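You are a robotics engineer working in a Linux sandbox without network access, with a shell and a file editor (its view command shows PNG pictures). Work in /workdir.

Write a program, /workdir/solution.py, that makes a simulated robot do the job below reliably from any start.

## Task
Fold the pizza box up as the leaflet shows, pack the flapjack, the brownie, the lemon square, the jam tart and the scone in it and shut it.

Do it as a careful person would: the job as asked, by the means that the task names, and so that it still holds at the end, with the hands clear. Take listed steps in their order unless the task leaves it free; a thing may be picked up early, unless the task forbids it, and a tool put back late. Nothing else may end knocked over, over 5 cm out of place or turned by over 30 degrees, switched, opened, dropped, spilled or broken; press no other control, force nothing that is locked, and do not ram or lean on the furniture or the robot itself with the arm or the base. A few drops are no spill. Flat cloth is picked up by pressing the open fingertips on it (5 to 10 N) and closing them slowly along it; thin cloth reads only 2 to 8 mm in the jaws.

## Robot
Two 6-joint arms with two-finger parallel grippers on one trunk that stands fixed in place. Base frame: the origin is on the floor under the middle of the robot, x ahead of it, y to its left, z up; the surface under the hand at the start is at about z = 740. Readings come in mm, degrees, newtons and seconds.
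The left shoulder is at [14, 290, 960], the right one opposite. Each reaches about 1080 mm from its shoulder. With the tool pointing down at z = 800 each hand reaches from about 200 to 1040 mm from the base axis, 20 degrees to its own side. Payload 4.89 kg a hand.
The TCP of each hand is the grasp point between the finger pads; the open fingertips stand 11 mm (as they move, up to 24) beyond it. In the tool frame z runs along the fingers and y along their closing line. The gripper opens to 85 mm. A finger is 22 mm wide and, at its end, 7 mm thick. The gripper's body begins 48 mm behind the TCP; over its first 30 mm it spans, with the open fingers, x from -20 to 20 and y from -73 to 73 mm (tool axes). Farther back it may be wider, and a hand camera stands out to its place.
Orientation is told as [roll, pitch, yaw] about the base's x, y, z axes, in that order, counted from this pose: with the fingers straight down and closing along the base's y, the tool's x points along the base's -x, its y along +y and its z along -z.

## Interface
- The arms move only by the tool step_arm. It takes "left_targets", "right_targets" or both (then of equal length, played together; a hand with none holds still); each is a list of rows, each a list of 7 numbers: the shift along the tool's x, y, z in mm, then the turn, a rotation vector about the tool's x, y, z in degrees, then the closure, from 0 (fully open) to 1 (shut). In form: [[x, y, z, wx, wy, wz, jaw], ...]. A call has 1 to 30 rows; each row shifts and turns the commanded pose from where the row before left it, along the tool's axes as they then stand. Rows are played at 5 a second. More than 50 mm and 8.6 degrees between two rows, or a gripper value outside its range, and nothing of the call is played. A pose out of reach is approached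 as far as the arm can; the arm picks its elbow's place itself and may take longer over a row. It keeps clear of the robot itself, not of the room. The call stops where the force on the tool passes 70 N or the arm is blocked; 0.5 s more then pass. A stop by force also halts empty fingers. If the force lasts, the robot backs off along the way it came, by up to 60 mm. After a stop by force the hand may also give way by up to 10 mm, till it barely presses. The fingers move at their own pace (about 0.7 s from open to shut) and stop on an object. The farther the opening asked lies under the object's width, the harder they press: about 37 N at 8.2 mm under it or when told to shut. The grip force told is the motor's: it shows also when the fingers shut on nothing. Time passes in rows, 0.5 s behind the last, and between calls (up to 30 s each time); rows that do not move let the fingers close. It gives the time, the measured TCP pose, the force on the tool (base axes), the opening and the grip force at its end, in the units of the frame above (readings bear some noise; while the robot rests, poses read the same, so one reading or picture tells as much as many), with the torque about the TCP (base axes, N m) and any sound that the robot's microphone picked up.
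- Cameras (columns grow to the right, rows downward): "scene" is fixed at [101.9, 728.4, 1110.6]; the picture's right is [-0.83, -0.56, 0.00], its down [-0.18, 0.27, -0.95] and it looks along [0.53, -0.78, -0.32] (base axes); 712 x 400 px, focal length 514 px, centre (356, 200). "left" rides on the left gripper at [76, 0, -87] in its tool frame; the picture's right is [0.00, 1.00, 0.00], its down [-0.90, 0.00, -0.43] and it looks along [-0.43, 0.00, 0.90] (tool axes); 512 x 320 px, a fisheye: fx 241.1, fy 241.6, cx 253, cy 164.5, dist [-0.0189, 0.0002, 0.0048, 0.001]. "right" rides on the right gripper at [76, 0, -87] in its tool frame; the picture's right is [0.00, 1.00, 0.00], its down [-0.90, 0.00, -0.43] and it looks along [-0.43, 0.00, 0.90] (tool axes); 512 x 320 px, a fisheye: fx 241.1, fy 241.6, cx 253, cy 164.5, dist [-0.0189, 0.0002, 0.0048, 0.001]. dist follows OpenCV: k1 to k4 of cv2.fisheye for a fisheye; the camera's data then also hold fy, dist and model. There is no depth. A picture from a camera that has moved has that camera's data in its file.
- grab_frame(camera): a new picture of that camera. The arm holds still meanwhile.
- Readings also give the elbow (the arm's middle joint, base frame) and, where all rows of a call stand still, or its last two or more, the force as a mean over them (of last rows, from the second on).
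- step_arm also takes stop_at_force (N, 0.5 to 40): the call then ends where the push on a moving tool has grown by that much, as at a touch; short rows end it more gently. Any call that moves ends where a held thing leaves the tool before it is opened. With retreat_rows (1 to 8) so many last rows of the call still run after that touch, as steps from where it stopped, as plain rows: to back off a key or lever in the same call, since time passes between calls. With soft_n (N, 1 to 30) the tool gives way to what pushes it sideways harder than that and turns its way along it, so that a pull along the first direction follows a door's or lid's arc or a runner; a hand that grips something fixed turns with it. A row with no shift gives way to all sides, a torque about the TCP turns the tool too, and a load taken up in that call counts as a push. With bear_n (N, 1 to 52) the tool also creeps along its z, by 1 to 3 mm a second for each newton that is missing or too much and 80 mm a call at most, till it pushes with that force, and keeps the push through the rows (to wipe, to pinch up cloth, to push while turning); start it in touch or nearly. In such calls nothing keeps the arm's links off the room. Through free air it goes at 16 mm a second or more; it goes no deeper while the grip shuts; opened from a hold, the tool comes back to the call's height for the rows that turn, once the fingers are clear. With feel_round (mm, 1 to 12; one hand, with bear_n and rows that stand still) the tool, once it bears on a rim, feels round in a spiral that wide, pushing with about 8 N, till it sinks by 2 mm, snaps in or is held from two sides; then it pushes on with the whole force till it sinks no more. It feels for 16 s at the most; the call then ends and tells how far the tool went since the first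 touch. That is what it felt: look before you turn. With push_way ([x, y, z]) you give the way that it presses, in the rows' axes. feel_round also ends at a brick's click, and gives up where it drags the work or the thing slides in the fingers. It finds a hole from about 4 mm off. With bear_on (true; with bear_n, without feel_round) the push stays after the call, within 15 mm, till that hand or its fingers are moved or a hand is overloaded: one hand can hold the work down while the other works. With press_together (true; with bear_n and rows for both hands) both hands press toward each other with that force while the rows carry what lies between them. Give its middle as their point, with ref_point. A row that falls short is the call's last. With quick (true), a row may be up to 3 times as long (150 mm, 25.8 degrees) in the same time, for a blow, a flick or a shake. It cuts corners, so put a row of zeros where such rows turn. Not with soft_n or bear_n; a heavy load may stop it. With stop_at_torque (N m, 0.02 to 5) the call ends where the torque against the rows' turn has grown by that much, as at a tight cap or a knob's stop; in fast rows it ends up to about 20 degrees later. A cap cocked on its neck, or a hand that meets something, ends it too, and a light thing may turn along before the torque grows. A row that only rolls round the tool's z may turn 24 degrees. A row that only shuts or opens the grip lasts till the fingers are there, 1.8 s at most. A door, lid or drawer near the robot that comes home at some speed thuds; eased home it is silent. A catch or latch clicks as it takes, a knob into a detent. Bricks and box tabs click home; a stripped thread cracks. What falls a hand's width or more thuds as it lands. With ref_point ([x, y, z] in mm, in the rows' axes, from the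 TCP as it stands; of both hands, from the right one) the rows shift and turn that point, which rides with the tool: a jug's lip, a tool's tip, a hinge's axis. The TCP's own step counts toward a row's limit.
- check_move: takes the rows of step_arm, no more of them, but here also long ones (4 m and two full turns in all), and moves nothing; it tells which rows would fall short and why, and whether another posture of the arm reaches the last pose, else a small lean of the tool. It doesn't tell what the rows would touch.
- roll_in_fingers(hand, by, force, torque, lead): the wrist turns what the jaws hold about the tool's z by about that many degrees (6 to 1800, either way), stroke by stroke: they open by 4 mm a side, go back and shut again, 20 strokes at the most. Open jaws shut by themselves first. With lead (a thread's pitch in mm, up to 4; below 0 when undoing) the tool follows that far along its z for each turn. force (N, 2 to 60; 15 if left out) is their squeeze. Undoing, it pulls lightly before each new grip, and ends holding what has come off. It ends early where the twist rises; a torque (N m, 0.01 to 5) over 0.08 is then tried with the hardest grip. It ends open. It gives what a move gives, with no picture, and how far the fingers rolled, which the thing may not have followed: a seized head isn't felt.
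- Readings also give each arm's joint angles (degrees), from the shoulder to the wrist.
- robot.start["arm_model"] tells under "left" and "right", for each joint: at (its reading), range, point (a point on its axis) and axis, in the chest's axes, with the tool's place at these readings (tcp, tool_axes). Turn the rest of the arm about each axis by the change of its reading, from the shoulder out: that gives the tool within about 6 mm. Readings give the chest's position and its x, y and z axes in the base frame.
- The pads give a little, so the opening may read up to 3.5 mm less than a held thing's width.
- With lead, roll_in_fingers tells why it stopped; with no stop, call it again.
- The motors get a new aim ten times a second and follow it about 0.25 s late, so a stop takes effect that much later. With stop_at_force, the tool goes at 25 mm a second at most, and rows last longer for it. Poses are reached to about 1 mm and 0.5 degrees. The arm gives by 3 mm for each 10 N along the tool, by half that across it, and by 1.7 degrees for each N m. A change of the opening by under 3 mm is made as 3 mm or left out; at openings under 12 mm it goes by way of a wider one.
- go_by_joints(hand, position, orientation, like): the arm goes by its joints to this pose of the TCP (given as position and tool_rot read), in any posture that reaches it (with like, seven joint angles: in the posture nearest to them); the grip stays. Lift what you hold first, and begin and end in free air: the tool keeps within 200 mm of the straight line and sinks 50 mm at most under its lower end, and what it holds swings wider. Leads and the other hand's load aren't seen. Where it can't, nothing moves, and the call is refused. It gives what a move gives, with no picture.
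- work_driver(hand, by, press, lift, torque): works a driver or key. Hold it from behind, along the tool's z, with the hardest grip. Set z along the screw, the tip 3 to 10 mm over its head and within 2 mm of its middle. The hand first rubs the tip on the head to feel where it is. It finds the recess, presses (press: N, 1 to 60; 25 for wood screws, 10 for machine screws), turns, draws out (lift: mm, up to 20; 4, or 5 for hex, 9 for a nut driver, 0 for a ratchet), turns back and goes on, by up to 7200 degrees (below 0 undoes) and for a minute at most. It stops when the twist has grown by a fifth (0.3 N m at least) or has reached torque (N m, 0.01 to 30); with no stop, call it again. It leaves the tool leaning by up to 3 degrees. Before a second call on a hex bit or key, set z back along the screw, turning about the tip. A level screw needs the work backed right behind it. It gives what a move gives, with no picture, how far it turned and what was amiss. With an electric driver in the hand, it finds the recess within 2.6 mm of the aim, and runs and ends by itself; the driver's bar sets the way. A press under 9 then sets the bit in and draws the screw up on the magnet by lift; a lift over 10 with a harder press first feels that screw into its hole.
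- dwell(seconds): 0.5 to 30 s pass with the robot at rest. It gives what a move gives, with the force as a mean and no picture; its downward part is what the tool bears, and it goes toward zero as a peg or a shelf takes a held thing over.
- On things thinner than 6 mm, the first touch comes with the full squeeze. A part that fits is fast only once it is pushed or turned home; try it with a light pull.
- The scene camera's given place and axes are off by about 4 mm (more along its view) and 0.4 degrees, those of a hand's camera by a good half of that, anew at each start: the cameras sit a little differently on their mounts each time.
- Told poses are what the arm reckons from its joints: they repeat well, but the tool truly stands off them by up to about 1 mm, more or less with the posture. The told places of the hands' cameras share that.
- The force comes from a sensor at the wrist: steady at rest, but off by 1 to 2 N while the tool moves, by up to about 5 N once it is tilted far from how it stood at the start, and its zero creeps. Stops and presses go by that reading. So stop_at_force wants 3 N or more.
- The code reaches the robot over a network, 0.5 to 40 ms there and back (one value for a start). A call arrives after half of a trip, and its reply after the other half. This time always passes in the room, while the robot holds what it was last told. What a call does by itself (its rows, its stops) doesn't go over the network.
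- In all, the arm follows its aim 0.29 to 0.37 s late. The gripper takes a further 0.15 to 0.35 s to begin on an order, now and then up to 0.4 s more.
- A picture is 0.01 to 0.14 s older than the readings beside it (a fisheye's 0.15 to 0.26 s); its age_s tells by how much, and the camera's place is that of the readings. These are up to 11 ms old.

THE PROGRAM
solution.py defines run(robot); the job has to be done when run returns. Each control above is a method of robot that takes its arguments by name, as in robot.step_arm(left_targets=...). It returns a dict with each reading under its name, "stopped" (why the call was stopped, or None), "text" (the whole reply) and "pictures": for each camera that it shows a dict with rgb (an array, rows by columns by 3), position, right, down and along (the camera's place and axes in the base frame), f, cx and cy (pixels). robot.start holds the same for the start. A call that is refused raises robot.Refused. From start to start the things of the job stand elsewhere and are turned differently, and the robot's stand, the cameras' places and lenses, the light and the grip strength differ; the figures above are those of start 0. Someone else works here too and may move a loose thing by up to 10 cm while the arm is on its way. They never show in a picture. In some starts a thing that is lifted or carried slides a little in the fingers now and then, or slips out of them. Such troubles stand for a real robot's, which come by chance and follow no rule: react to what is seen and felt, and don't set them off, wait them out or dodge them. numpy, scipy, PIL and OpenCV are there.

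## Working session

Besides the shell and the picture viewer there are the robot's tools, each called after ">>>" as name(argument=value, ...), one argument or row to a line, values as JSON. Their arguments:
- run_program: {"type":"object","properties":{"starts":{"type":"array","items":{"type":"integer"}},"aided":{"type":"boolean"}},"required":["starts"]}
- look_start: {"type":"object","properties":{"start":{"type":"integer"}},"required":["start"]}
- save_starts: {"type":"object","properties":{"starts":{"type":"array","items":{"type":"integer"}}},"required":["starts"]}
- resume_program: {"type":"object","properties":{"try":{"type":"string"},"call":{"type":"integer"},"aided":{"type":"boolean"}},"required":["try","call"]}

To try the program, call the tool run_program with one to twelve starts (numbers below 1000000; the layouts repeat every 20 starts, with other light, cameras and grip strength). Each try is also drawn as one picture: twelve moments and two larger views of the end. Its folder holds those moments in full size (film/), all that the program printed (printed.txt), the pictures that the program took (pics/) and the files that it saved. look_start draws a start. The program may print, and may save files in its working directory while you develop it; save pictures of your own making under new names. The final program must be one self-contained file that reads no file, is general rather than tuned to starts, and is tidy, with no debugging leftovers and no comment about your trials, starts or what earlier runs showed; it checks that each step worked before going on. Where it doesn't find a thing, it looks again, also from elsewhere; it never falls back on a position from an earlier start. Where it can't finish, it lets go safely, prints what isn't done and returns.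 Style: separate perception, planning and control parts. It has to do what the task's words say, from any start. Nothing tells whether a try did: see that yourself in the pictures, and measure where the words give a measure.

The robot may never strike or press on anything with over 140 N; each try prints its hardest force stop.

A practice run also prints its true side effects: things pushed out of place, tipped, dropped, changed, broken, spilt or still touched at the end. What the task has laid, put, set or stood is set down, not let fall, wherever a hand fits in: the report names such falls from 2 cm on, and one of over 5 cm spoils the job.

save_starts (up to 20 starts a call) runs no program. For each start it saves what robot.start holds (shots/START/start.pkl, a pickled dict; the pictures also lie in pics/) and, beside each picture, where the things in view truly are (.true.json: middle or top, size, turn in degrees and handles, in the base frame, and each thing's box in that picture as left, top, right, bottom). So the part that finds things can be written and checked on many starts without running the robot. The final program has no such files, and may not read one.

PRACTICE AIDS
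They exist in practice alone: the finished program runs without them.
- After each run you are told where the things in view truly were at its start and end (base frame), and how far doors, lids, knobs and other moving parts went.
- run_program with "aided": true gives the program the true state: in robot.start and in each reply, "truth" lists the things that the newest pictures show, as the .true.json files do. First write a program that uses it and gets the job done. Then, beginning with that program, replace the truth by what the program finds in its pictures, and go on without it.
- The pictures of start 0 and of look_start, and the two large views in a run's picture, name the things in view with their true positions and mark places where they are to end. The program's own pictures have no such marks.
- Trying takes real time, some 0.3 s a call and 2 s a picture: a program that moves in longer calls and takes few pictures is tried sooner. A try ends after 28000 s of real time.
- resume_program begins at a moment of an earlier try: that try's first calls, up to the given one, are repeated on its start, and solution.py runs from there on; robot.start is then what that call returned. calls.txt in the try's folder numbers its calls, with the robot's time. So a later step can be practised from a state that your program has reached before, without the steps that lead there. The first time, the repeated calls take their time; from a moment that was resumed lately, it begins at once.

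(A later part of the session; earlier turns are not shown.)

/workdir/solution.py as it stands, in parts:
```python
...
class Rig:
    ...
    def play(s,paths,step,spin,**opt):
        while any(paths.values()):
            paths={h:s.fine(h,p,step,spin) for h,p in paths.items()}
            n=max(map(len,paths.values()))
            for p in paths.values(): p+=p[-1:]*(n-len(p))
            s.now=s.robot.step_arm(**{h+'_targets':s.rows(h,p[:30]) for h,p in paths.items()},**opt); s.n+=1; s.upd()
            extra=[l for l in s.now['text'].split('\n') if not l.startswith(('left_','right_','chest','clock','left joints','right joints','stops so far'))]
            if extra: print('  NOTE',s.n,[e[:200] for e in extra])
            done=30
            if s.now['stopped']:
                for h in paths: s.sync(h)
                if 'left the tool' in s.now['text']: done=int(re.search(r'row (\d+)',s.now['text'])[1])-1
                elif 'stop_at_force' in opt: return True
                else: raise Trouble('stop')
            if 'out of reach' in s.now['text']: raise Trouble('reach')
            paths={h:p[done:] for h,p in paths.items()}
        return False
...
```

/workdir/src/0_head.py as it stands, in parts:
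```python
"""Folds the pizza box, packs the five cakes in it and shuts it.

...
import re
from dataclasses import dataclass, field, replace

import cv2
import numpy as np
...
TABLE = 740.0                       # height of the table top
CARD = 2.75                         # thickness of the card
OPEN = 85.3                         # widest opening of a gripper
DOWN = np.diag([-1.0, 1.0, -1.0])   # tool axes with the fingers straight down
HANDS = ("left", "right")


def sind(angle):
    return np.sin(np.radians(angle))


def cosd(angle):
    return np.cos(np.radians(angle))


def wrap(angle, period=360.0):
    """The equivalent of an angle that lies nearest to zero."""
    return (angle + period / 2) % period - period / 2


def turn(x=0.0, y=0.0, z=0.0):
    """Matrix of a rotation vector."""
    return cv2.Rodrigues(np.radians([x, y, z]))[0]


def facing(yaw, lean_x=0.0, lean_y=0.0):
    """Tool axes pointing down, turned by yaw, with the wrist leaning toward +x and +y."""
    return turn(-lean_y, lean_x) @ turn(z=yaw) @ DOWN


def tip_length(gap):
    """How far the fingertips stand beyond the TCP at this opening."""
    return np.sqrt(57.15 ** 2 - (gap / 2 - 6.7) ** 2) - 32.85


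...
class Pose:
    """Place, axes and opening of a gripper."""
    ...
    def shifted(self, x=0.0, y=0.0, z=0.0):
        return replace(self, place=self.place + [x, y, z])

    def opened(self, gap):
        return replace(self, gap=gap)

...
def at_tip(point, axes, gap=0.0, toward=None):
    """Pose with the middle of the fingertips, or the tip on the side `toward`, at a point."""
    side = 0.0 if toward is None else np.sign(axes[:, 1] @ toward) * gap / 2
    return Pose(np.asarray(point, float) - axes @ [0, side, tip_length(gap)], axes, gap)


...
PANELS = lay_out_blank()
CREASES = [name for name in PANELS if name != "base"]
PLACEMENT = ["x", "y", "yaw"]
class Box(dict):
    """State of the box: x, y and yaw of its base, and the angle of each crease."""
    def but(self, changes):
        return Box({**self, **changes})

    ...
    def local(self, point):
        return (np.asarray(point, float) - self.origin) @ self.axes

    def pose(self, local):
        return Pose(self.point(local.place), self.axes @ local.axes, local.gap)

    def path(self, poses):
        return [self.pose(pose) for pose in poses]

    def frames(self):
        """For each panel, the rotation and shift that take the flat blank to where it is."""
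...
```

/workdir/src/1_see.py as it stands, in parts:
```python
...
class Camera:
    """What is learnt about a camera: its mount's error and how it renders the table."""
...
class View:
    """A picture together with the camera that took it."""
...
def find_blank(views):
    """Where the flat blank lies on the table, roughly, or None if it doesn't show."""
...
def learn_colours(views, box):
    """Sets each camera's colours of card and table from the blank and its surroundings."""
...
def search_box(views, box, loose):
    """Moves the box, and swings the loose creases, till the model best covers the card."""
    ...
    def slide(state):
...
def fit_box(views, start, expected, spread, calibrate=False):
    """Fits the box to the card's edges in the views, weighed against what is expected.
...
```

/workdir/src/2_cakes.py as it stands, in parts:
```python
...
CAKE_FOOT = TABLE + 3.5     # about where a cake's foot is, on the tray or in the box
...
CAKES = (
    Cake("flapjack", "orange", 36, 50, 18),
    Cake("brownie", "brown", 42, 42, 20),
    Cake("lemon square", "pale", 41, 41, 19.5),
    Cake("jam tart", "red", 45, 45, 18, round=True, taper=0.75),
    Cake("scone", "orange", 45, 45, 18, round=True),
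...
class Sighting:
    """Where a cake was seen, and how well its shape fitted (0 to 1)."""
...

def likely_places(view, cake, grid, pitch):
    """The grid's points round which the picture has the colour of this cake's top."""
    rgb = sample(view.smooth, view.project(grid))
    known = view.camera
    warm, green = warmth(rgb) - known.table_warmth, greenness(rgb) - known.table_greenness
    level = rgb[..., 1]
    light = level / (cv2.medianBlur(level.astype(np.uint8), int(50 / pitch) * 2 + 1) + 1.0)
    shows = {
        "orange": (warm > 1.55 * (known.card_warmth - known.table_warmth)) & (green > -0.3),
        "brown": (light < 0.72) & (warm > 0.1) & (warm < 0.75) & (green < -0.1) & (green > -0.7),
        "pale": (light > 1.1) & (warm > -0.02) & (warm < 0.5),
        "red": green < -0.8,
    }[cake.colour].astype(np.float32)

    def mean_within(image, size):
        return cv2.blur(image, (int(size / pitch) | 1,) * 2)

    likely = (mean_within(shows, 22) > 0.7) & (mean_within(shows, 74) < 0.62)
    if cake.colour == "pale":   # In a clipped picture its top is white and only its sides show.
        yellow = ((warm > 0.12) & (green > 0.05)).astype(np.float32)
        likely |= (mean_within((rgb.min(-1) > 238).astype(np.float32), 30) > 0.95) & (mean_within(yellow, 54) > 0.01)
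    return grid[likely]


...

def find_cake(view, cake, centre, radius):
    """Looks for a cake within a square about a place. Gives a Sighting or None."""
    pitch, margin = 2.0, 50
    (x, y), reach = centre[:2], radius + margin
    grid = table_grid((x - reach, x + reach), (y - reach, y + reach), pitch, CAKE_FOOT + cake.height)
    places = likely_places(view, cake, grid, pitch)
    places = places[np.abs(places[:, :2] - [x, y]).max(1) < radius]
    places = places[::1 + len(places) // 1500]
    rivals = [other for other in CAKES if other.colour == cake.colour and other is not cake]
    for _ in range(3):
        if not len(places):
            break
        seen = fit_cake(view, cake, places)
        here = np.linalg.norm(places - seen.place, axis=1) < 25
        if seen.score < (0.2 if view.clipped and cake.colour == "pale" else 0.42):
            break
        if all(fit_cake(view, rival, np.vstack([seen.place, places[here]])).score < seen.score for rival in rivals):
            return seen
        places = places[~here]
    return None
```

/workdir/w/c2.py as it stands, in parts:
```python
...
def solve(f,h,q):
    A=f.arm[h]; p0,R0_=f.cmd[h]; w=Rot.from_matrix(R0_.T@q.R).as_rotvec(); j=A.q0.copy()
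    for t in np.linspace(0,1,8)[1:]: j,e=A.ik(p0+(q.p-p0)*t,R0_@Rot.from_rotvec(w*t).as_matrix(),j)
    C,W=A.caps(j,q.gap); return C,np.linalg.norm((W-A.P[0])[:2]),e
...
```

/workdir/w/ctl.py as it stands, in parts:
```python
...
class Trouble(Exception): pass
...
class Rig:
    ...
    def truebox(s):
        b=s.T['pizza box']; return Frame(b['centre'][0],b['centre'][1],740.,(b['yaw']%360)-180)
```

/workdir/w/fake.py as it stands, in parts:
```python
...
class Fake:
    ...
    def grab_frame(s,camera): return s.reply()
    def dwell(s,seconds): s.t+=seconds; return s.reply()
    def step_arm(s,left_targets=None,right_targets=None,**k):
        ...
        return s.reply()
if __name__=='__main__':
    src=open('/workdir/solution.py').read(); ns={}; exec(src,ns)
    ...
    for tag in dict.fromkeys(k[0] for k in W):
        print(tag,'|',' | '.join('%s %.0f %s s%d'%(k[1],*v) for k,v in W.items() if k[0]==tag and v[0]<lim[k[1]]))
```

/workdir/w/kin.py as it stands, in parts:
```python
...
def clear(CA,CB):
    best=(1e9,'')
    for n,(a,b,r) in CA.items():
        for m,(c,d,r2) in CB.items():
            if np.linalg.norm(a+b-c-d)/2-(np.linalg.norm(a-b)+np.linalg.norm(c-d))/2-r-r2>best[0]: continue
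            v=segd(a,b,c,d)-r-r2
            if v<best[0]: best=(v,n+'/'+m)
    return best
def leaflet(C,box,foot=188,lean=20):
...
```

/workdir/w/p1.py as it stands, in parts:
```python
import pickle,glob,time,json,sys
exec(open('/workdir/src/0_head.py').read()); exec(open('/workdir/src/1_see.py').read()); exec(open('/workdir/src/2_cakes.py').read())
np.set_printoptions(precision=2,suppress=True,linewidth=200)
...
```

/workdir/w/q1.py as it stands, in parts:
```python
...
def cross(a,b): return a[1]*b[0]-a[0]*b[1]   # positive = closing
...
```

```bash
cd /workdir && sed -n '/^def work/,$p' runs/027_*/solution.py | cut -c1-200 | head -8; cut -c1-140 runs/027_*/printed.txt | sed 's/LFE.*NEAR=[0-9]*//'| head -10; echo; cut -c1-110 runs/024_*/printed.txt | head -24; cut -c1-120 runs/025_*/printed.txt | head -28
```

```text
def work(rig):
    box=rig.truebox(); rig.aim['right'].gap=0; rig.aim['left'].gap=50; h='left'
    stage('front')
    cr=Crease((0,142.5),Y,51); R=cr.tool(0)
    rig.move(h,box.pose(cr.finger(57,80,0,R)))
    pry(rig,box,h,cr,0,R,18,60); rig.log('rest')
    if rig.T['inner wall']['now']+rig.T['wall top']['now']<8: return
    box=rig.truebox(); P=box.poses(roll_path(facing(0)))
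== front
3 t100 in u=49.2 z=-0.4 F[-1.1 20.1  0.3] g86  box 450 201 -179.0 
4 t101 up u=48.2 z=5.7 F[-1.  16.8  1.2] g86 IW=4  WT=4 box 450 201 -179.0 
5 t102 pry u=45.4 z=17.3 F[-1.2 16.4  3.2] g86 IW=11  WT=10 box 450 201 -179.0 
6 t105 pry u=24.7 z=41.0 F[-0.8  9.2  9. ] g86 IW=50  WT=11 box 450 200 -179.0 
7 t106 rest  IW=21  box 450 200 -179.0 
9 t109 up F[0.  0.  0.2] g42 IW=21  box 451 200 -179.0 
10 t110 up F[0.1 0.2 0.1] g42 IW=21  box 451 200 -179.0 
11 t111 up F[ 0.1  0.1 -0.2] g42 IW=21  box 451 200 -179.0 
12 t112 up F[-0.2  0.7  0. ] g42 IW=21  box 451 200 -179.0 

== far side
3 t7 pin F[-4.3 -1.6 37. ] g0  box 445 200 -180.0 
6 t13 in u=47.0 z=1.0 F[19.3  1.1 -0.1] g86 FAR=2 box 445 200 -180.0 
7 t14 up u=46.0 z=6.8 F[16.4  0.3 -0.7] g86 FAR=9 box 445 200 -180.0 
8 t16 pry u=43.1 z=16.4 F[18.8  0.7  1. ] g86 FAR=21 box 445 200 -180.0 
9 t17 pry u=35.3 z=29.6 F[12.8  0.4  4.1] g86 FAR=39 box 445 200 -180.0 
10 t18 rest  FAR=14 box 445 200 -180.0 
11 t20 sweep F[ 6.3  0.1 -1.6] g85 FAR=39 box 445 200 -180.0 
12 t25 peak -28.7 22.9 F[ 4.3  0.1 12. ] g86 LBE=-15 LFE=-15 FAR=142 box 445 200 -180.0 
13 t26 rest  FAR=74 box 445 200 -180.0 
== near side
17 t35 pin F[-7.3 -3.9 39.4] g0 FAR=74 box 445 200 -180.0 
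20 t39 in u=45.9 z=-0.5 F[-13.8   0.3   3.4] g86 FAR=74 box 447 200 -180.0 
21 t41 up u=44.8 z=3.1 F[-11.4   0.9  -0.7] g86 FAR=74 NEAR=5 box 447 200 -179.0 
22 t42 pry u=41.2 z=11.3 F[-17.3  -0.9  -1. ] g86 FAR=74 NEAR=15 box 449 200 -179.0 
23 t44 pry u=34.5 z=26.1 F[-17.7  -2.1   5.6] g86 FAR=74 NEAR=34 box 449 200 -179.0 
24 t45 rest  FAR=74 NEAR=11 box 449 200 -179.0 
25 t47 sweep F[-8.8 -0.7 -0.3] g86 FAR=74 NEAR=38 box 449 200 -179.0 
26 t51 peak -29.9 22.5 F[-6.  -2.1 12.4] g86 FAR=74 RBE=-19 RFE=-19 NEAR=143 box 449 201 -179.0 
27 t54 rest  FAR=74 RBE=-5 RFE=-5 NEAR=75 box 449 201 -179.0 
== near front ear
31 t61 pin F[-6.  -0.9 26.5] g0 FAR=74 RBE=-5 RFE=-5? NEAR=75 box 449 201 -179.0 
33 t68 ear F[-4.6 10.4 10.6] g44 FAR=74 RBE=-5? RFE=-13 NEAR=78 box 450 201 -179.0 
34 t69 ear F[-1.6 15.1 15.2] g45 FAR=74 RBE=-5? RFE=-5 NEAR=91 box 452 199 -178.0 
4 t62 pin F[-5.6 -1.7 36.8] g0 FAR=74 RBE=-5 RFE=-5? NEAR=75 box 449 201 -179.0 
== far front ear
5 t63 start F[0.3 0.1 0.5] g44 FAR=74 RBE=-5 RFE=-5? NEAR=75 box 449 201 -179.0 
6 t65 ear F[1.3 0.  0.4] g44 LFE=10 FAR=83 RBE=-5 RFE=-5? NEAR=75 box 449 201 -179.0 
7 t66 ear F[1.5 0.5 0.5] g44 LFE=25 FAR=90 RBE=-5 RFE=-5? NEAR=75 box 449 201 -179.0 
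8 t67 ear F[ 1.   1.  -0.2] g44 LFE=56 FAR=89 RBE=-5 RFE=-5? NEAR=75 box 450 201 -179.0 
9 t68 ear F[0.6 1.8 0.6] g44 LFE=96 FAR=89 RBE=-5 RFE=-5? NEAR=75 box 450 201 -179.0 
10 t69 ear F[-0.3  1.6  0.4] g44 LFE=122 FAR=77 RBE=-5 RFE=-5? NEAR=75 box 450 201 -179.0 
11 t70 ear F[-0.8  1.3  0.1] g44 LFE=137 FAR=72 RBE=-5 RFE=-5? NEAR=75 box 450 201 -179.0 
12 t71 ear F[-1.   0.2  0.2] g44 LFE=144 FAR=70 RBE=-5 RFE=-5? NEAR=75 box 450 201 -179.0 
13 t72 pinch F[0.6 0.7 0.3] g25 LFE=151 FAR=78 RBE=-5 RFE=-5? NEAR=75 box 450 201 -179.0 
14 t74 pinch F[ 1.   0.1 -0.1] g13 LFE=166 FAR=85 RBE=-5 RFE=-5? NEAR=75 box 450 201 -179.0 
15 t75 pinch F[0.8 0.8 0.8] g8 LFE=172 FAR=89 RBE=-5 RFE=-5? NEAR=75 box 450 201 -179.0 
16 t77 rest  LFE=95 FAR=71 RBE=-5 RFE=-5? NEAR=75 box 450 201 -179.0 
== near front ear
17 t80 start F[0.  0.3 0.3] g44 LFE=95 FAR=71 RBE=-5 RFE=-5 NEAR=75 box 450 201 -179.0 
18 t81 ear F[-1.6  0.9  0.5] g44 LFE=95 FAR=71 RBE=-5 RFE=11 NEAR=86 box 450 201 -179.0 
19 t82 ear F[-1.9  1.3 -0.5] g44 LFE=95? FAR=71 RBE=-5 RFE=26 NEAR=93 box 450 201 -179.0 
20 t83 ear F[-7.   7.8  3.2] g44 LFE=95? FAR=71 RBE=-5 RFE=50 NEAR=93 box 450 201 -179.0 
21 t84 ear F[-1.   3.5  0.3] g44 LFE=95? FAR=71 RBE=-5 RFE=93 NEAR=91 box 450 201 -179.0 
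22 t85 ear F[-0.3  1.6  0.5] g44 LFE=95? FAR=71 RBE=-5 RFE=126 NEAR=76 box 450 201 -179.0 
23 t86 ear F[-0.5  1.5 -0.3] g44 LFE=95 FAR=71 RBE=-5 RFE=136 NEAR=74 box 450 201 -179.0 
24 t87 ear F[-0.2  1.5  0.1] g44 LFE=95 FAR=71 RBE=-5 RFE=142 NEAR=72 box 450 201 -179.0 
25 t88 pinch F[-8.7  3.4  7. ] g29 LFE=95? FAR=71 RBE=-5 RFE=145 NEAR=93 box 450 201 -179.0 
26 t89 pinch F[-12.8   1.6  17.5] g25 LFE=95 FAR=71 RBE=-5 RFE=150 NEAR=94 box 450 201 -179.0 
27 t90 pinch F[-13.5   1.7  20.6] g25 LFE=95 FAR=71 RBE=-5 RFE=150 NEAR=94 box 450 201 -179.0 
28 t94 rest  LFE=95 FAR=71 RBE=-5 RFE=90 NEAR=72 box 450 201 -179.0 
```

```bash
cd /workdir/w && cat > a.py <<'E'
from c2 import *
def t(n,xl,xr,yaw,lx,ly):
    f=Fake(n); box=Rig(f).truebox()
    L,rl,e1=solve(f,'left',box.pose(at_tip([xl,86,12],facing(0),9))); R,rr,e2=solve(f,'right',box.pose(at_tip([xr,89,46],facing(yaw,lx,ly),0)))
    c=clear(L,R); return '%3.0f %-12s'%c+('k' if max(e1,e2)>1 else ' ')+('L' if leaflet(R,box.o)[0]<10 else ' ')
print('036',t(14,0,50,0,0,-40))
for xl,xr in ((-22,48),(-35,48),(30,-48)):
  for yaw,lx,ly in ((0,0,-40),(0,0,-52),(0,12,-45),(60,0,-45),(90,0,-45),(90,0,-55),(120,0,-45),(-90,0,-45)):
    print(xl,xr,yaw,lx,ly,*[t(n,xl,xr,yaw,lx,ly) for n in (0,4,9,18)])
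f=Fake(14); box=Rig(f).truebox()
for yaw in (0,90): 
    A=f.arm['right']; q=box.pose(at_tip([0,0,50],facing(yaw),0)); print(yaw,A.ik(q.p,q.R))
print(f.d['arm_model']['right']['point'][:2],f.d['arm_model']['left']['point'][:2],list(f.d.keys()))
E
python3 a.py
```

```text
036  -3 body/palm     
-22 48 0 0 -40  12 body/cam        12 body/cam        12 body/cam        12 body/cam      
-22 48 0 0 -52  18 palm/cam        18 palm/cam        18 palm/cam        18 palm/cam      
-22 48 0 12 -45  27 body/cam        27 body/cam        27 body/cam        27 body/cam      
-22 48 60 0 -45   4 body/link1       4 body/link1       4 body/link1       4 body/link1    
-22 48 90 0 -45   2 palm/link1       2 palm/link1       2 palm/link1       2 palm/link1    
-22 48 90 0 -55   7 palm/link1       7 palm/link1       7 palm/link1       7 palm/link1    
-22 48 120 0 -45  12 palm/link1      12 palm/link1      12 palm/link1      12 palm/link1    
-22 48 -90 0 -45   2 palm/link-1      2 palm/link-1      2 palm/link-1      2 palm/link-1   
-35 48 0 0 -40  12 body/cam        12 body/cam        12 body/cam        12 body/cam      
-35 48 0 0 -52  18 palm/cam        18 palm/cam        18 palm/cam        18 palm/cam      
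-35 48 0 12 -45  30 body/cam        30 body/cam        30 body/cam        30 body/cam      
-35 48 60 0 -45  13 body/palm       13 body/palm       13 body/palm       13 body/palm     
-35 48 90 0 -45  14 palm/link1      14 palm/link1      14 palm/link1      14 palm/link1    
-35 48 90 0 -55  18 palm/link1      18 palm/link1      18 palm/link1      18 palm/link1    
-35 48 120 0 -45  23 palm/link1      23 palm/link1      23 palm/link1      23 palm/link1    
-35 48 -90 0 -45  14 palm/link-1     14 palm/link-1     14 palm/link-1     14 palm/link-1   
30 -48 0 0 -40 -20 cam/link1      -20 cam/link1      -20 cam/link1      -20 cam/link1     
30 -48 0 0 -52  -2 cam/link1       -2 cam/link1       -2 cam/link1       -2 cam/link1     
30 -48 0 12 -45 -11 cam/link1      -11 cam/link1      -11 cam/link1      -11 cam/link1     
30 -48 60 0 -45  10 cam/link1       10 cam/link1       10 cam/link1       10 cam/link1     
30 -48 90 0 -45  10 palm/link-1     10 palm/link-1     10 palm/link-1     10 palm/link-1   
30 -48 90 0 -55  14 palm/link-1     14 palm/link-1     14 palm/link-1     14 palm/link-1   
30 -48 120 0 -45   5 cam/palm         5 cam/palm         5 cam/palm         5 cam/palm      
30 -48 -90 0 -45   7 cam/cam          7 cam/cam          7 cam/cam          7 cam/cam       
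0 (array([ 47.6,  43. ,  80.3, 123.3,  90. ,  47.6]), np.float64(0.0009261772776396549))
90 (array([ 47.6,  43. ,  80.3, 123.3,  90. , -42.4]), np.float64(0.0009212261173295336))
[[60.0, -420.0, 0.0], [110.4, -291.5, 0.0]] [[60.0, 420.0, 0.0], [15.8, 289.3, 0.0]] ['stopped', 'text', 'clock', 'left_position', 'left_tool_rot', 'left_ft_force', 'left_wrist_torque', 'left_finger_gap', 'left_grip_force', 'left_joint angles', 'left_elbow', 'right_position', 'right_tool_rot', 'right_ft_force', 'right_wrist_torque', 'right_finger_gap', 'right_grip_force', 'right_joint angles', 'right_elbow', 'chest position', 'chest axes', 'pictures', 'arm_model']
```

```bash
cd /workdir/src && cat > 3_eyes.py <<'E'
# ---- keeping track -------------------------------------------------------------------

class Eyes:
    """Takes pictures, and keeps the state of the box up to date from them."""

    def __init__(self, rig):
        self.rig = rig
        self.cameras = {name: Camera() for name in ("scene", *HANDS)}
        self.box = None
        self.assumed = dict.fromkeys(CREASES, 0.0)      # crease angles as last measured
        self.slack = dict.fromkeys(CREASES, 1.5)        # how far they may have strayed

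    def views_of(self, pictures):
        return [View(name, picture, self.cameras[name]) for name, picture in pictures.items()]

    def views(self, *names):
        return self.views_of(self.rig.pictures(names or self.cameras))

    def discover(self, views):
        """Finds the flat blank without knowing where it was. Tells whether it did."""
        self.box = find_blank(views)
        if self.box is not None:
            for _ in range(2):
                learn_colours(views, self.box)
                self.box, _ = fit_box(views, self.box, self.box, {"x": 20, "y": 20, "yaw": 5})
        return self.box is not None

    def calibrate(self, views):
        """Learns the cameras' colours and mounts from several views of the flat blank."""
        learn_colours(views, self.box)
        self.box, _ = fit_box(views, self.box, self.box, {"x": 20, "y": 20, "yaw": 5}, calibrate=True)

    def assume(self, angles, slack):
        self.assumed.update(angles)
        self.slack.update(dict.fromkeys(angles, slack))

    def look(self, expected=None):
        """Finds the box again, and measures the creases that should now stand as expected."""
        expected = expected or {}
        spread = {"x": 10, "y": 10, "yaw": 3, **self.slack, **dict.fromkeys(expected, 12.0)}
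        for _ in range(3):
            views = self.views()
            start = search_box(views, self.box.but({**self.assumed, **expected}), list(expected))
            box, doubt = fit_box(views, start, start, spread)
            if max(doubt["x"], doubt["y"]) < 2.0:
                self.box = box
                self.assume({name: box[name] for name in expected}, 3.0)
                return box
        raise Trouble("the box is not to be seen")


E
cat > 4_plan.py <<'E'
# ======================================================================================
# Planning: tool poses, in the box's frame unless said otherwise
# ======================================================================================

AWAY = {"left": facing(0, 0, 35), "right": facing(0, 0, -40)}   # leaning clear of the other hand
PARKED = {"left": at_tip([20, 290, 230], facing(0, 15), OPEN),
          "right": at_tip([30, -640, 230], facing(0, 15), OPEN)}
CALIBRATION_POSES = [
    {"left": at_tip([10, 70, 240], facing(0, 15), OPEN), "right": at_tip([10, -250, 240], facing(0, 15), OPEN)},
    {"left": at_tip([20, 40, 150], facing(-80), OPEN), "right": at_tip([20, -230, 150], facing(80), OPEN)},
    {"left": at_tip([20, 130, 200], facing(70, 0, -10), OPEN), "right": at_tip([20, -300, 200], facing(-70, 0, 10), OPEN)},
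]


def other(hand):
    return HANDS[hand == "left"]


# ---- panels that lie flat ------------------------------------------------------------

@dataclass(frozen=True)
class Fold:
    """How one open finger folds a panel up from flat while the other hand pins the card."""
    crease: str
    width: float        # from the crease to the panel's edge
    hand: str
    yaw: float
    start: float        # where along the crease the finger takes the edge ...
    end: float          # ... and where it goes from there, clear of the pinning hand
    pin: tuple
    peak: float         # the card springs back, so the finger goes this far ...
    hold: float         # ... and stays for so many seconds
    rest: float         # the angle that this should leave
    least: float        # the angle that will do

    @property
    def out(self):
        return PANELS[self.crease].out

    def finger(self, out, up, along=None):
        """Pose with the outer fingertip so far out from the crease and up from the table."""
        along = self.start if along is None else along
        point = (PANELS[self.crease].hinge + out) * self.out + up * Z + along * np.abs(np.cross(self.out, Z))
        return at_tip(point, facing(self.yaw, *(4 * self.out[:2])), OPEN, self.out)

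    def arc(self, radius, first, last):
        """Up round the crease, pressing on the panel's edge."""
        return [self.finger(radius * cosd(a), radius * sind(a)) for a in np.arange(first, last + 1, 5)]

    def swing(self, first, peak):
        """Under the lifted panel's edge and over with it. Gives the way there and the way back."""
        radius, there, back = 0.72 * self.width, [], []
        for angle in np.linspace(first, peak, int((peak - first) / 8) + 2):
            if angle < 90:
                out = self.width * cosd(angle) - np.interp(angle, [12, 45, 70], [6, 4, 0])
                up = np.clip(self.width * sind(angle) - 9, 1, radius)
            else:
                out, up = radius * cosd(angle), max(3, radius * sind(angle) + CARD / 2 * (1 - cosd(angle)))
            along = np.interp(angle, [55, 100], [self.start, self.end])
            there.append(self.finger(out + CARD / 2 * sind(angle), up, along))
            if angle > min(self.rest - 14, peak - 1):
                back.insert(0, there[-1])
        return there, back[1::2] + back[-1:]


SIDES = [Fold("far side", 48.5, "left", -90, 0, 45, (-30, -15), 157, 14, 84, 79),
         Fold("near side", 48.5, "right", 90, 0, -45, (25, 15), 157, 14, 84, 79)]
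INNER_WALL = Fold("inner wall", 47.5, "left", 0, 0, 0, (0, -15), 165, 1, 83, 70)
# The wings are creased only half way: pressing outward on the sides, they keep the lid shut.
WINGS = [Fold("near wing", 41.5, "right", 90, -215, -262, (35, -215), 95, 0, 45, 36),
         Fold("far wing", 41.5, "right", 90, -215, -262, (-35, -215), 95, 0, 45, 36)]
FLAP = Fold("flap", 41.5, "right", 0, 10, -48, (10, -200), 180, 6, 102, 99)


# ---- ears ----------------------------------------------------------------------------

@dataclass(frozen=True)
class Ear:
    """How one finger sweeps an ear of a standing side round into the box."""
    side: str
    end: str
    hand: str
    yaw: float
    lean: float = 0.0

    @property
    def crease(self):
        return f"{self.side} {self.end} ear"

    def finger(self, wall_x, inward, outward, gap):
        """Pose with the inner fingertip so far in from the side and out from the ear's crease."""
        panel, across = PANELS[self.crease], PANELS[f"{self.side} side"].out
        point = (wall_x - inward) * across + (panel.hinge + outward) * panel.out + 27 * Z
        return at_tip(point, facing(self.yaw, self.lean), gap, -across)

    def sweep(self, side_angle):
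        wall_x = 86.5 + 34 * cosd(side_angle)
        lead = 18 * np.tan(np.radians(self.lean))
        way = [(-27 - 2 * lead, 36), (-6 - lead, 38), (8 - lead, 35), (19 - lead, 24),
               (27 - lead, 10), (30 - lead, -4), (28, -16), (26, -22)]
        return [self.finger(wall_x, inward, outward, 44) for inward, outward in way]

    def pinch(self):
        """The ear pressed back against its side, which sets the crease."""
        return self.finger(86.5, 3.5 + CARD / 2, -22, 7)


FRONT_EARS = [Ear("far", "front", "left", -90), Ear("near", "front", "left", -90, lean=20)]
BACK_EARS = [Ear("far", "back", "right", 90), Ear("near", "back", "right", 90)]


# ---- the front wall ------------------------------------------------------------------

ROLL_X = -22.0      # where along the front wall the left hand works, leaving room for the right


def inner_wall_swing():
    """Over with the inner wall. The creases before it yield too, so the arc starts low."""
    way = [(50, 4), (40, 5), (34, 14), (27, 22), (18, 28), (8, 32)]
    way += [(33 * cosd(a), 33 * sind(a) + 4) for a in range(90, 171, 10)] + [(-33, 7)]
    there = [INNER_WALL.finger(out, up) for out, up in way]
    return there, there[-3:5:-2] + [INNER_WALL.finger(16, 32)]


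def on_inner_wall(wall, curl, gap, back=0.0):
    """Fingers astride the inner wall's edge, with it and the front wall at these angles."""
    y = 91.5 + 54.5 * cosd(wall) + (27 + back) * cosd(wall + curl)
    z = CARD / 2 + 54.5 * sind(wall) + (27 + back) * sind(wall + curl)
    return at_tip([0, y, z], facing(0, 0, 90 - wall - curl), gap)


def behind_front_wall(way):
    """Poses from the outer fingertip's y and z, the hand's lean and its opening."""
    return [at_tip([ROLL_X, y, z], facing(0, 0, lean), gap, Y) for y, z, lean, gap in way]


FRONT_WALL_RAISE = behind_front_wall([
    (165, 95, 10, OPEN), (165, 40, 30, OPEN), (150, 8, 30, OPEN), (130, 9, 30, OPEN), (122, 18, 30, OPEN),
    (114, 27, 33, OPEN), (104, 34, 36, OPEN), (94, 38, 40, OPEN), (94, 38, 40, 46), (94, 38, 40, 46)])
FRONT_WALL_ROLL = behind_front_wall([
    (94, 38, 30, 46), (94, 38, 20, 42), (94, 38, 10, 38), (95, 38, 0, 34), (101, 35, 0, 34),
    (102, 31, 0, 34), (102, 28, 0, 28), (100, 24, 0, 22), (97, 24, 0, 16), (94, 24, 0, 10)])


def astride_front_wall(z, gap):
    return at_tip([ROLL_X, 86, z], facing(0), gap)


def over_tab(z):
    return at_tip([48, 89, z], facing(0, 12, -45))


# ---- the lid -------------------------------------------------------------------------

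def backward(angle):
    """Direction of a panel of the lid's chain that has come up by this angle."""
    return np.array([0.0, -cosd(angle), sind(angle)])


BACK_HINGE = np.array([0.0, -91.5, CARD / 2])


def on_lid(wall, lid, along, inward):
    """The point so far along the lid from its crease and so far off it toward the inside."""
    return BACK_HINGE + 48.5 * backward(wall) + along * backward(wall + lid) + inward * backward(wall + lid + 90)


def on_flap(angle, flap, gap, back=0.0):
    """Fingers astride the flap, with the lid lifted by this angle."""
    turned = 1.1 * angle + flap
    point = BACK_HINGE + (221.5 - min(angle, 20) / 13) * backward(angle) + (12 + back) * backward(turned)
    return at_tip(point, facing(0, 0, turned - 90 + min(angle, 15) / 5), gap)


def lid_push():
    """Behind the lid, up with it and the back wall, and then over with the lid alone."""
    up = [BACK_HINGE + 203 * backward(angle) for angle in (7, *range(14, 95, 8))]
    over = [on_lid(90, lid, 152, -8) for lid in (15, 25, 35, 43, 50, 57)]
    return [at_tip(point, AWAY["right"]) for point in up + over]


def at_wings(wall, lid, half_width, inward=22.0):
    """Poses of both hands, closed, one outside each wing."""
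    poses = {}
    for hand, sign, leans in (("left", 1, [10, 35, 35, 0]), ("right", -1, [5, 18, 10, -20])):
        axes = facing(0, sign * np.interp(half_width, [78, 95], [15, 7]),
                      np.interp(wall + lid, [73, 98, 120, 165], leans))
        poses[hand] = at_tip(on_lid(wall, lid, 122, inward) + sign * (half_width * X - 11 * axes[:, 0]), axes)
    return poses


def lid_descent(wall, lid):
    """Angles of back wall and lid on the way down. The lid leads, or the box would slide."""
    way = [(wall + 2, lid + 10), (max(50, wall + 3), max(48, lid + 11))]
    way += [(max(w, wall + 3), max(l, lid + 11)) for w, l in ((60, 50), (73, 52), (83, 55), (90, 60))]
    return way[:4], way[4:] + [(92, 69), (92, 77)]


def on_top(lid, axes):
    return at_tip(on_lid(90.5, lid, 135, -CARD / 2), axes)


def at_flap(y, z):
    return at_tip([0, y, z], facing(0, 0, 55))


# ---- the cakes -----------------------------------------------------------------------

# Each cake's place in the box, and the yaws of the hand that leave its fingers room there.
SLOTS = {
    "flapjack": ((0, -3), (90, -90)),
    "brownie": ((47, 29), (0, 180)),
    "lemon square": ((-47, 29), (0, 180)),
    "jam tart": ((47, -35), (0, 180)),
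    "scone": ((-47, -35), (0, 180)),
}
LOOKOUTS = [("right", at_tip([30, -520, 230], facing(0, 15), OPEN)),
            ("right", at_tip([170, -520, 230], facing(0, 15), OPEN)),
            ("left", at_tip([30, -330, 290], facing(-90, 0, 25), OPEN)),
            ("right", at_tip([30, -660, 200], facing(0, 10), OPEN)),
            ("right", at_tip([60, -330, 270], facing(0, 15), OPEN)),
            ("left", at_tip([20, 40, 200], facing(0, 15), OPEN))]
GRIP_DEPTH = 3.5    # the fingertips stay this far above a held cake's foot
CARRY = 265.0       # height of the fingertips over the raised lid


def is_packed(box, seen):
    x, y, _ = box.local(seen.place)
    return abs(x) < 55 and -56 < y < 53


def in_reach(base, pose):
    """Whether an arm that stands at `base` (its shoulder's height) reaches a pose in the room."""
    x, y, z = pose.place - 242 * pose.axes[:, 2] - base
    return 292 < np.hypot(x, y) < np.hypot(np.sqrt(max(0.0, 817 ** 2 - z ** 2)) + 100, 133) - 14


@dataclass(frozen=True, eq=False)
class Transfer:
    """How a cake is taken to its slot. Poses are in the room's frame."""
    cake: Cake
    hand: str
    source: np.ndarray
    source_yaw: float
    target: np.ndarray
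    target_yaw: float
    tilt: float         # about the closing line, so the cake stays level

    def pose(self, place, yaw, lift, gap):
        axes = turn(z=yaw) @ facing(0, self.tilt)
        tip = [*place[:2], CAKE_FOOT + GRIP_DEPTH + 11 * abs(sind(self.tilt)) + lift]
        return at_tip(tip - 7 * axes[:, 2] * [1, 1, 0] * -1, axes, self.cake.width).opened(gap)

    def pick(self, lift, gap):
        return self.pose(self.source, self.source_yaw, lift, gap)

    def put(self, lift, gap):
        return self.pose(self.target, self.target_yaw, lift, gap)

    def carry(self, box, gap):
        """From above the cake to above its slot, over the lid if that is in the way."""
        (x0, y0, _), (x1, _, _) = box.local(self.source), box.local(self.target)
        if y0 > -90:
            return [self.pick(80, gap), self.put(80, gap)]
        middle = box.point([np.clip((x0 + x1) / 2, -10, 30), -240, 0])
        halfway = (self.source_yaw + self.target_yaw) / 2
        return [self.pick(150 if y0 < -330 else CARRY, gap), self.pose(middle, halfway, CARRY, gap),
                self.pose(box.point([x1 / 2, -80, 0]), self.target_yaw, CARRY, gap), self.put(80, gap)]


def finger_room(transfer, neighbours):
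    """The least gap between the opened fingers and the other cakes."""
    axes = turn(z=transfer.source_yaw)
    room = np.inf
    for cake, seen in neighbours:
        rim = (seen.place + cake.rim()[0] @ turn(z=seen.yaw).T - transfer.source) @ axes
        beyond = np.abs(rim[:, :2]) - [12 + 16 * abs(sind(transfer.tilt)), transfer.cake.width / 2 + 19]
        room = min(room, beyond.max(1).min())
    return room


def plan_transfers(box, bases, cake, seen, neighbours):
    """The ways to take a cake to its slot that are within reach, the best first."""
    slot, slot_yaws = SLOTS[cake.name]
    target = box.point([*slot, 0])
    step = 15.0 if cake.round else cake.symmetry
    ranked = []
    for hand in HANDS:
        for tilt in (0, 10, -10, 18, -18, 25):
            for source_yaw in wrap(seen.yaw + 90 + np.arange(0, 360, step)):
                for slot_yaw in slot_yaws:
                    target_yaw = box["yaw"] + slot_yaw * (1 if hand == "right" else -1)
                    transfer = Transfer(cake, hand, seen.place, source_yaw, target, target_yaw, tilt)
                    leans_to_lid = tilt * sind(target_yaw - box["yaw"]) < -11
                    leans_to_wall = tilt * cosd(slot_yaw) * slot[0] > 11 * 47
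                    poses = [transfer.pick(0, OPEN), *transfer.carry(box, OPEN), transfer.put(0, OPEN)]
                    if leans_to_lid or leans_to_wall or abs(source_yaw) > 135:
                        continue
                    if all(in_reach(bases[hand], pose) for pose in poses):
                        cramped = max(0.0, 4 - finger_room(transfer, neighbours))
                        cost = (200 * (hand == "left") + 25 * cramped + 4 * abs(tilt)
                                + 0.3 * abs(source_yaw) + 0.3 * abs(target_yaw - source_yaw))
                        ranked.append((cost, transfer))
    return [transfer for _, transfer in sorted(ranked, key=lambda entry: entry[0])]


E
```

```text
(no output)
```

```bash
cd /workdir && cut -c1-150 runs/057*/printed.txt; grep -n -A12 "== pack" runs/050*/printed.txt | cut -c1-170; cut -c1-170 runs/049*/printed.txt | grep -A9 "== cakes"
```

```text
== press
3 t342 press 76 F[-0.1 -0.1  1.9] g0 BW=91 FW=89 IW=86 LBE=92 LLW=88 FAR=90 L=76 LF=103 RBE=95 RLW=88 NEAR=90 WT=94 box 456 198 -177.0 
4 t343 press 80 F[ 0.6 -0.7  2.2] g0 L=80 box 456 199 -177.0 
5 t345 press 85 F[ 0.4 -0.3  2.1] g0 L=85 box 456 199 -177.0 
6 t346 press 88 F[-0.1  0.3  3. ] g0 L=88 box 456 199 -177.0 
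7 t347 press 90 F[-0.8  0.1  3.4] g0 L=90 box 456 199 -177.0 
8 t348 press 92 F[ 0.2 -0.2  3.5] g0 L=92 box 456 199 -177.0 
9 t349 free   box 456 199 -177.0 
13 t370 seen   box 456 199 -177.0 
1:== pack
2-  NOTE 1 ['stopped in row 16 (right hand): the held thing left the tool; the commanded pose is now the measured one']
3-flapjack 31.7 0.9 [-0.6 -0.3  1.2]
4-[-0.1 -2.  12. ] -178.0
5-  NOTE 6 ['stopped in row 5 (right hand): the held thing left the tool; the commanded pose is now the measured one']
6-brownie 38.2 0.0 [-0.4 -0.4  0.5]
7-[ -92.5 -528.1   14. ] 112.0
8-  NOTE 9 ['stopped in row 25 (right hand): the held thing left the tool; the commanded pose is now the measured one']
9-lemon square 36.4 2.2 [-0.3  0.1  2.1]
10-[-47.   28.7  13. ] 92.0
11-jam tart 42.1 1.9 [-0.3  0.1  0.4]
12-[ 46.8 -34.7  12. ] 92.0
13-scone 41.0 2.0 [0.1 0.1 0.5]
== cakes
flapjack ask 36.0 gap 36.0 grip 0.0 [-0.3  0.   0.2]
   lifted 36.0 0.1 [-0.3 -0.2 -0.3] {'name': 'flapjack', 'centre': [381.0, -394.0, 753.0], 'size': [36.0, 50.0, 18.0], 'yaw': 111.0, 'tilt': 0, 'foot_top_z': [744.0, 762.
brownie ask 41.0 gap 41.0 grip 1.3 [-0.1 -0.1  0.3]
   lifted 41.0 0.7 [-0.3 -0.  -0.4] {'name': 'brownie', 'centre': [395.0, -324.0, 769.0], 'size': [42.0, 42.0, 20.0], 'yaw': 117.0, 'tilt': 0, 'foot_top_z': [759.0, 779.0
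lemon square ask 38.0 gap 36.4 grip 2.7 [0.1 0.2 0.4]
   lifted 36.4 1.8 [-0.3 -0.  -0.4] {'name': 'lemon square', 'centre': [464.0, -345.0, 768.0], 'size': [40.0, 42.0, 20.0], 'yaw': 123.0, 'tilt': 0, 'foot_top_z': [759.0, 
jam tart ask 43.0 gap 40.7 grip 3.3 [-0.2 -0.1  1.3]
   lifted 40.7 2.6 [-0.1  0.2 -0.5] {'name': 'jam tart', 'centre': [478.0, -276.0, 768.0], 'size': [46.0, 46.0, 19.0], 'yaw': 129.0, 'tilt': 0, 'foot_top_z': [759.0, 778.
scone ask 40.5 gap 41.0 grip 1.7 [-0.1  0.   1.1]
```

```bash
cd /workdir/src && python3 - <<'E'
s=open('4_plan.py').read()
s=s.replace("return at_tip(tip - 7 * axes[:, 2] * [1, 1, 0] * -1, axes, self.cake.width).opened(gap)","return at_tip(tip, axes, self.cake.width).opened(gap)")
s=s.replace('''                    if leans_to_lid or leans_to_wall or abs(source_yaw) > 135:
                        continue
''','''                    if leans_to_lid or leans_to_wall or abs(source_yaw) > 125:
                        continue
''')
open('4_plan.py','w').write(s)
s=open('0_head.py').read()
s=s.replace('''def tip_length(gap):''','''def attitude(axes):
    """The yaw and the two leans from which `facing` makes these axes."""
    up = -axes[:, 2]
    lean_x, lean_y = up[:2] * np.degrees(np.arccos(min(1.0, up[2]))) / (np.hypot(*up[:2]) + 1e-9)
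    level = turn(-lean_y, lean_x).T @ axes @ DOWN
    return np.array([np.degrees(np.arctan2(level[1, 0], level[0, 0])), lean_x, lean_y])


def tip_length(gap):''')
s=s.replace('''HANDS = ("left", "right")
''','''HANDS = ("left", "right")


class Trouble(Exception):
    """A step cannot go on as planned."""
''')
open('0_head.py','w').write(s)
s=open('2_cakes.py').read()
s=s.replace('''    likely = (mean_within(shows, 22) > 0.7) & (mean_within(shows, 74) < 0.62)
    if cake.colour == "pale":   # In a clipped picture its top is white and only its sides show.
        yellow = ((warm > 0.12) & (green > 0.05)).astype(np.float32)
        likely |= (mean_within((rgb.min(-1) > 238).astype(np.float32), 30) > 0.95) & (mean_within(yellow, 54) > 0.01)
    return grid[likely]
''','''    return grid[(mean_within(shows, 22) > 0.7) & (mean_within(shows, 74) < 0.62)]
''')
s=s.replace('''(warm > 1.55 * (known.card_warmth - known.table_warmth)) & (green > -0.3),''','''(light > 0.72) & (warm > 1.55 * (known.card_warmth - known.table_warmth)) & (green > -0.3),''')
s=s.replace('''def find_cake(view, cake, centre, radius):''','''def find_cake(view, cake, centre, radius, foot=CAKE_FOOT):''').replace("pitch, CAKE_FOOT + cake.height)","pitch, foot + cake.height)")
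s=s.replace('''        if seen.score < (0.2 if view.clipped and cake.colour == "pale" else 0.42):''','''        if seen.score < 0.42:''')
s=s.replace('''def likely_places(''','''def can_show(view, cake):
    """In an overexposed picture a pale cake is as white as the tray."""
    return not (view.clipped and cake.colour == "pale")


def likely_places(''')
open('2_cakes.py','w').write(s)
E
cat > 5_rig.py <<'E'
# ======================================================================================
# Control
# ======================================================================================

class Rig:
    """Moves the hands along poses in the room, and reads what they feel."""

    WRIST_MIDDLE = {"left": -20.0, "right": 20.0}   # the yaw about which each wrist turns freely

    def __init__(self, robot):
        self.robot, self.reading, self.heard = robot, robot.start, ""
        self.aim = {hand: self.pose(hand) for hand in HANDS}
        chest = np.array(robot.start["chest position"])
        self.bases = {hand: chest + robot.start["arm_model"][hand]["point"][0] for hand in HANDS}

    def pose(self, hand):
        axes = Rotation.from_euler("xyz", self.reading[f"{hand}_tool_rot"], degrees=True).as_matrix() @ DOWN
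        return Pose(np.array(self.reading[f"{hand}_position"], float), axes,
                    min(OPEN, self.reading[f"{hand}_finger_gap"]))

    def force(self, hand):
        return np.array(self.reading.get(f"{hand}_mean force") or self.reading[f"{hand}_ft_force"], float)

    def grip(self, hand):
        return self.reading[f"{hand}_grip_force"]

    def wait(self, seconds):
        self.reading = self.robot.dwell(seconds=max(0.5, seconds))

    def pictures(self, names):
        """Pictures are a little older than their cameras' places, so the arms settle first."""
        self.wait(0.5)
        return {name: self.robot.grab_frame(camera=name)["pictures"][name] for name in names}

    def subdivide(self, hand, path, step, spin):
        """The path cut into rows of at most `step` mm and `spin` degrees."""
        def angles_of(pose):
            yaw, *lean = attitude(pose.axes)
            return np.array([self.WRIST_MIDDLE[hand] + wrap(yaw - self.WRIST_MIDDLE[hand]), *lean])

        poses = []
        for start, end in zip([self.aim[hand], *path], path):
            shift, first = end.place - start.place, angles_of(start)
            change = angles_of(end) - first
            count = int(np.ceil(max(1, np.linalg.norm(shift) / step - 1e-6,
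                                    (abs(change[0]) + np.hypot(*change[1:])) / spin)))
            poses += [Pose(start.place + shift * share, facing(*(first + change * share)), end.gap)
                      for share in np.arange(1, count + 1) / count]
        return poses

    def rows(self, hand, poses):
        return [[*map(float, start.axes.T @ (end.place - start.place)),
                 *map(float, Rotation.from_matrix(start.axes.T @ end.axes).as_rotvec(degrees=True)),
                 float(np.clip(1 - end.gap / OPEN, 0, 1))]
                for start, end in zip([self.aim[hand], *poses], poses)]

    def resync(self, hand):
        self.aim[hand] = self.pose(hand).opened(self.aim[hand].gap)

    def move(self, paths, step=48.0, spin=8.4, still_holds=None, **options):
        """Plays a path for each hand. Tells whether it ended at a touch (with stop_at_force).

        A stop for a slip in the fingers is passed over unless `still_holds` says no.
        """
        slips = 0
        while any(paths.values()):
            paths = {hand: self.subdivide(hand, path, step, spin) for hand, path in paths.items()}
            length = max(map(len, paths.values()))
            paths = {hand: path + path[-1:] * (length - len(path)) for hand, path in paths.items()}
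            played = min(length, 30)
            try:
                self.reading = self.robot.step_arm(
                    **{f"{hand}_targets": self.rows(hand, path[:played]) for hand, path in paths.items()}, **options)
            except self.robot.Refused as refusal:
                raise Trouble(f"a move was refused: {refusal}") from refusal
            text = self.reading["text"]
            self.heard += " ".join(re.findall(r"heard:.*", text))
            row = re.search(r"stopped in row (\d+)", text)
            played = min(played, int(row[1])) if row else played
            self.aim.update({hand: path[played - 1] for hand, path in paths.items()})
            if self.reading["stopped"] or "out of reach" in text:
                for hand in paths:
                    self.resync(hand)
                if "left the tool" not in text:
                    if "stop_at_force" in options and "out of reach" not in text:
                        return True
                    raise Trouble(self.reading["stopped"] or "a pose is out of reach")
                slips, played = slips + 1, played - 1
                if slips > 6 or (still_holds and not still_holds()):
                    raise Trouble("what was held has slipped out")
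            paths = {hand: path[played:] for hand, path in paths.items()}
        return False

    def go(self, hand, *path, **options):
        return self.move({hand: path}, **options)

    def travel(self, goals, height=95.0):
        """Takes hands to their goals with the fingertips at least this high over the table."""
        def raised(pose):
            return pose.shifted(z=max(0.0, TABLE + height - pose.tip[2]))

        paths = {}
        for hand, goal in goals.items():
            self.resync(hand)
            way = [self.aim[hand], raised(self.aim[hand]), raised(goal), goal]
            paths[hand] = [end for start, end in zip(way, way[1:])
                           if np.linalg.norm(end.place - start.place) > 1 or end is goal]
        self.move(paths)

    def hold_down(self, hand, pose, newtons):
        """Sets the fingertips down gently at a pose and keeps them pressing there."""
        self.go(hand, *[pose.shifted(z=z) for z in (25, 12, 6, 2, -2, -6)])
        aim = self.aim[hand]
        self.go(hand, *[aim] * 5, bear_n=newtons, bear_on=True, push_way=[float(v) for v in aim.axes.T @ -Z])
        self.resync(hand)

    def rise(self, hand, by):
        self.resync(hand)
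        self.go(hand, self.aim[hand].shifted(z=by))

    def reaches(self, hand, path):
        """Asks the robot whether it can take a hand through these poses."""
        poses = self.subdivide(hand, path, 400.0, 90.0)
        try:
            return "short" not in self.robot.check_move(**{f"{hand}_targets": self.rows(hand, poses)})["text"]
        except self.robot.Refused:
            return False


E
cat > 6_job.py <<'E'
class Job:
    """The steps of the job. Each tells whether it is seen or felt to have worked."""

    def __init__(self, robot):
        self.rig = Rig(robot)
        self.eyes = Eyes(self.rig)
        self.cakes = {}         # where each cake was last seen
        self.carrying = None    # the transfer under way, while the fingers are shut on a cake

    @property
    def box(self):
        return self.eyes.box

    def go(self, hand, *path, **options):
        return self.rig.go(hand, *self.box.path(path), **options)

    def travel(self, goals, height=95.0):
        self.rig.travel({hand: self.box.pose(goal) for hand, goal in goals.items()}, height)

    def run(self):
        steps = [
            ("find the blank", self.find_blank),
            *[(f"fold the {fold.crease} up", partial(self.fold_panel, fold)) for fold in SIDES],
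            *[(f"turn the {ear.crease} in", partial(self.turn_ear, ear)) for ear in FRONT_EARS],
            ("crease the inner wall", partial(self.fold_panel, INNER_WALL)),
            ("lift the front wall", self.lift_front_wall),
            ("roll the front wall over and latch it", self.latch_front_wall),
            *[(f"turn the {ear.crease} in", partial(self.turn_ear, ear)) for ear in BACK_EARS],
            *[(f"crease the {fold.crease}", partial(self.fold_panel, fold)) for fold in (*WINGS, FLAP)],
            ("raise the back wall and the lid", self.raise_lid),
            *[(f"pack the {cake.name}", partial(self.pack, cake)) for cake in CAKES],
            ("see that all cakes lie in the box", self.check_packing),
            ("tuck the wings in", self.tuck_wings),
            ("press the lid shut", self.shut_lid),
        ]
        for index, (name, step) in enumerate(steps):
            if not self.achieve(name, step):
                self.let_go()
                print("Not done:", "; ".join(name for name, _ in steps[index:]))
                return
        print("The box is folded, packed and shut.")

    def achieve(self, name, step):
        for _ in range(4):
            try:
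                if step():
                    return True
                print(f"Could not {name} at this go.")
            except Trouble as trouble:
                print(f"Could not {name} at this go: {trouble}.")
                self.let_go()
        return False

    def let_go(self):
        """Sets down what is held, frees the fingers and lifts both hands clear."""
        try:
            self.set_down()
            for hand in HANDS:
                self.rig.resync(hand)
                aim = self.rig.aim[hand]
                if aim.gap < 30 and self.rig.pose(hand).gap > 1.5:
                    self.rig.go(hand, *[aim.opened(40)] * 3)
                self.rig.rise(hand, max(20.0, TABLE + 130 - aim.tip[2]))
        except Trouble as trouble:
            print(f"Could not let go cleanly: {trouble}.")

    # ---- finding the blank -----------------------------------------------------------

    def find_blank(self):
        rig, eyes = self.rig, self.eyes
        if not eyes.discover(eyes.views()):
            rig.travel({hand: at_tip([480, y, TABLE + 330], facing(0, 15), OPEN)
                        for hand, y in zip(HANDS, (250, -150))}, 300)
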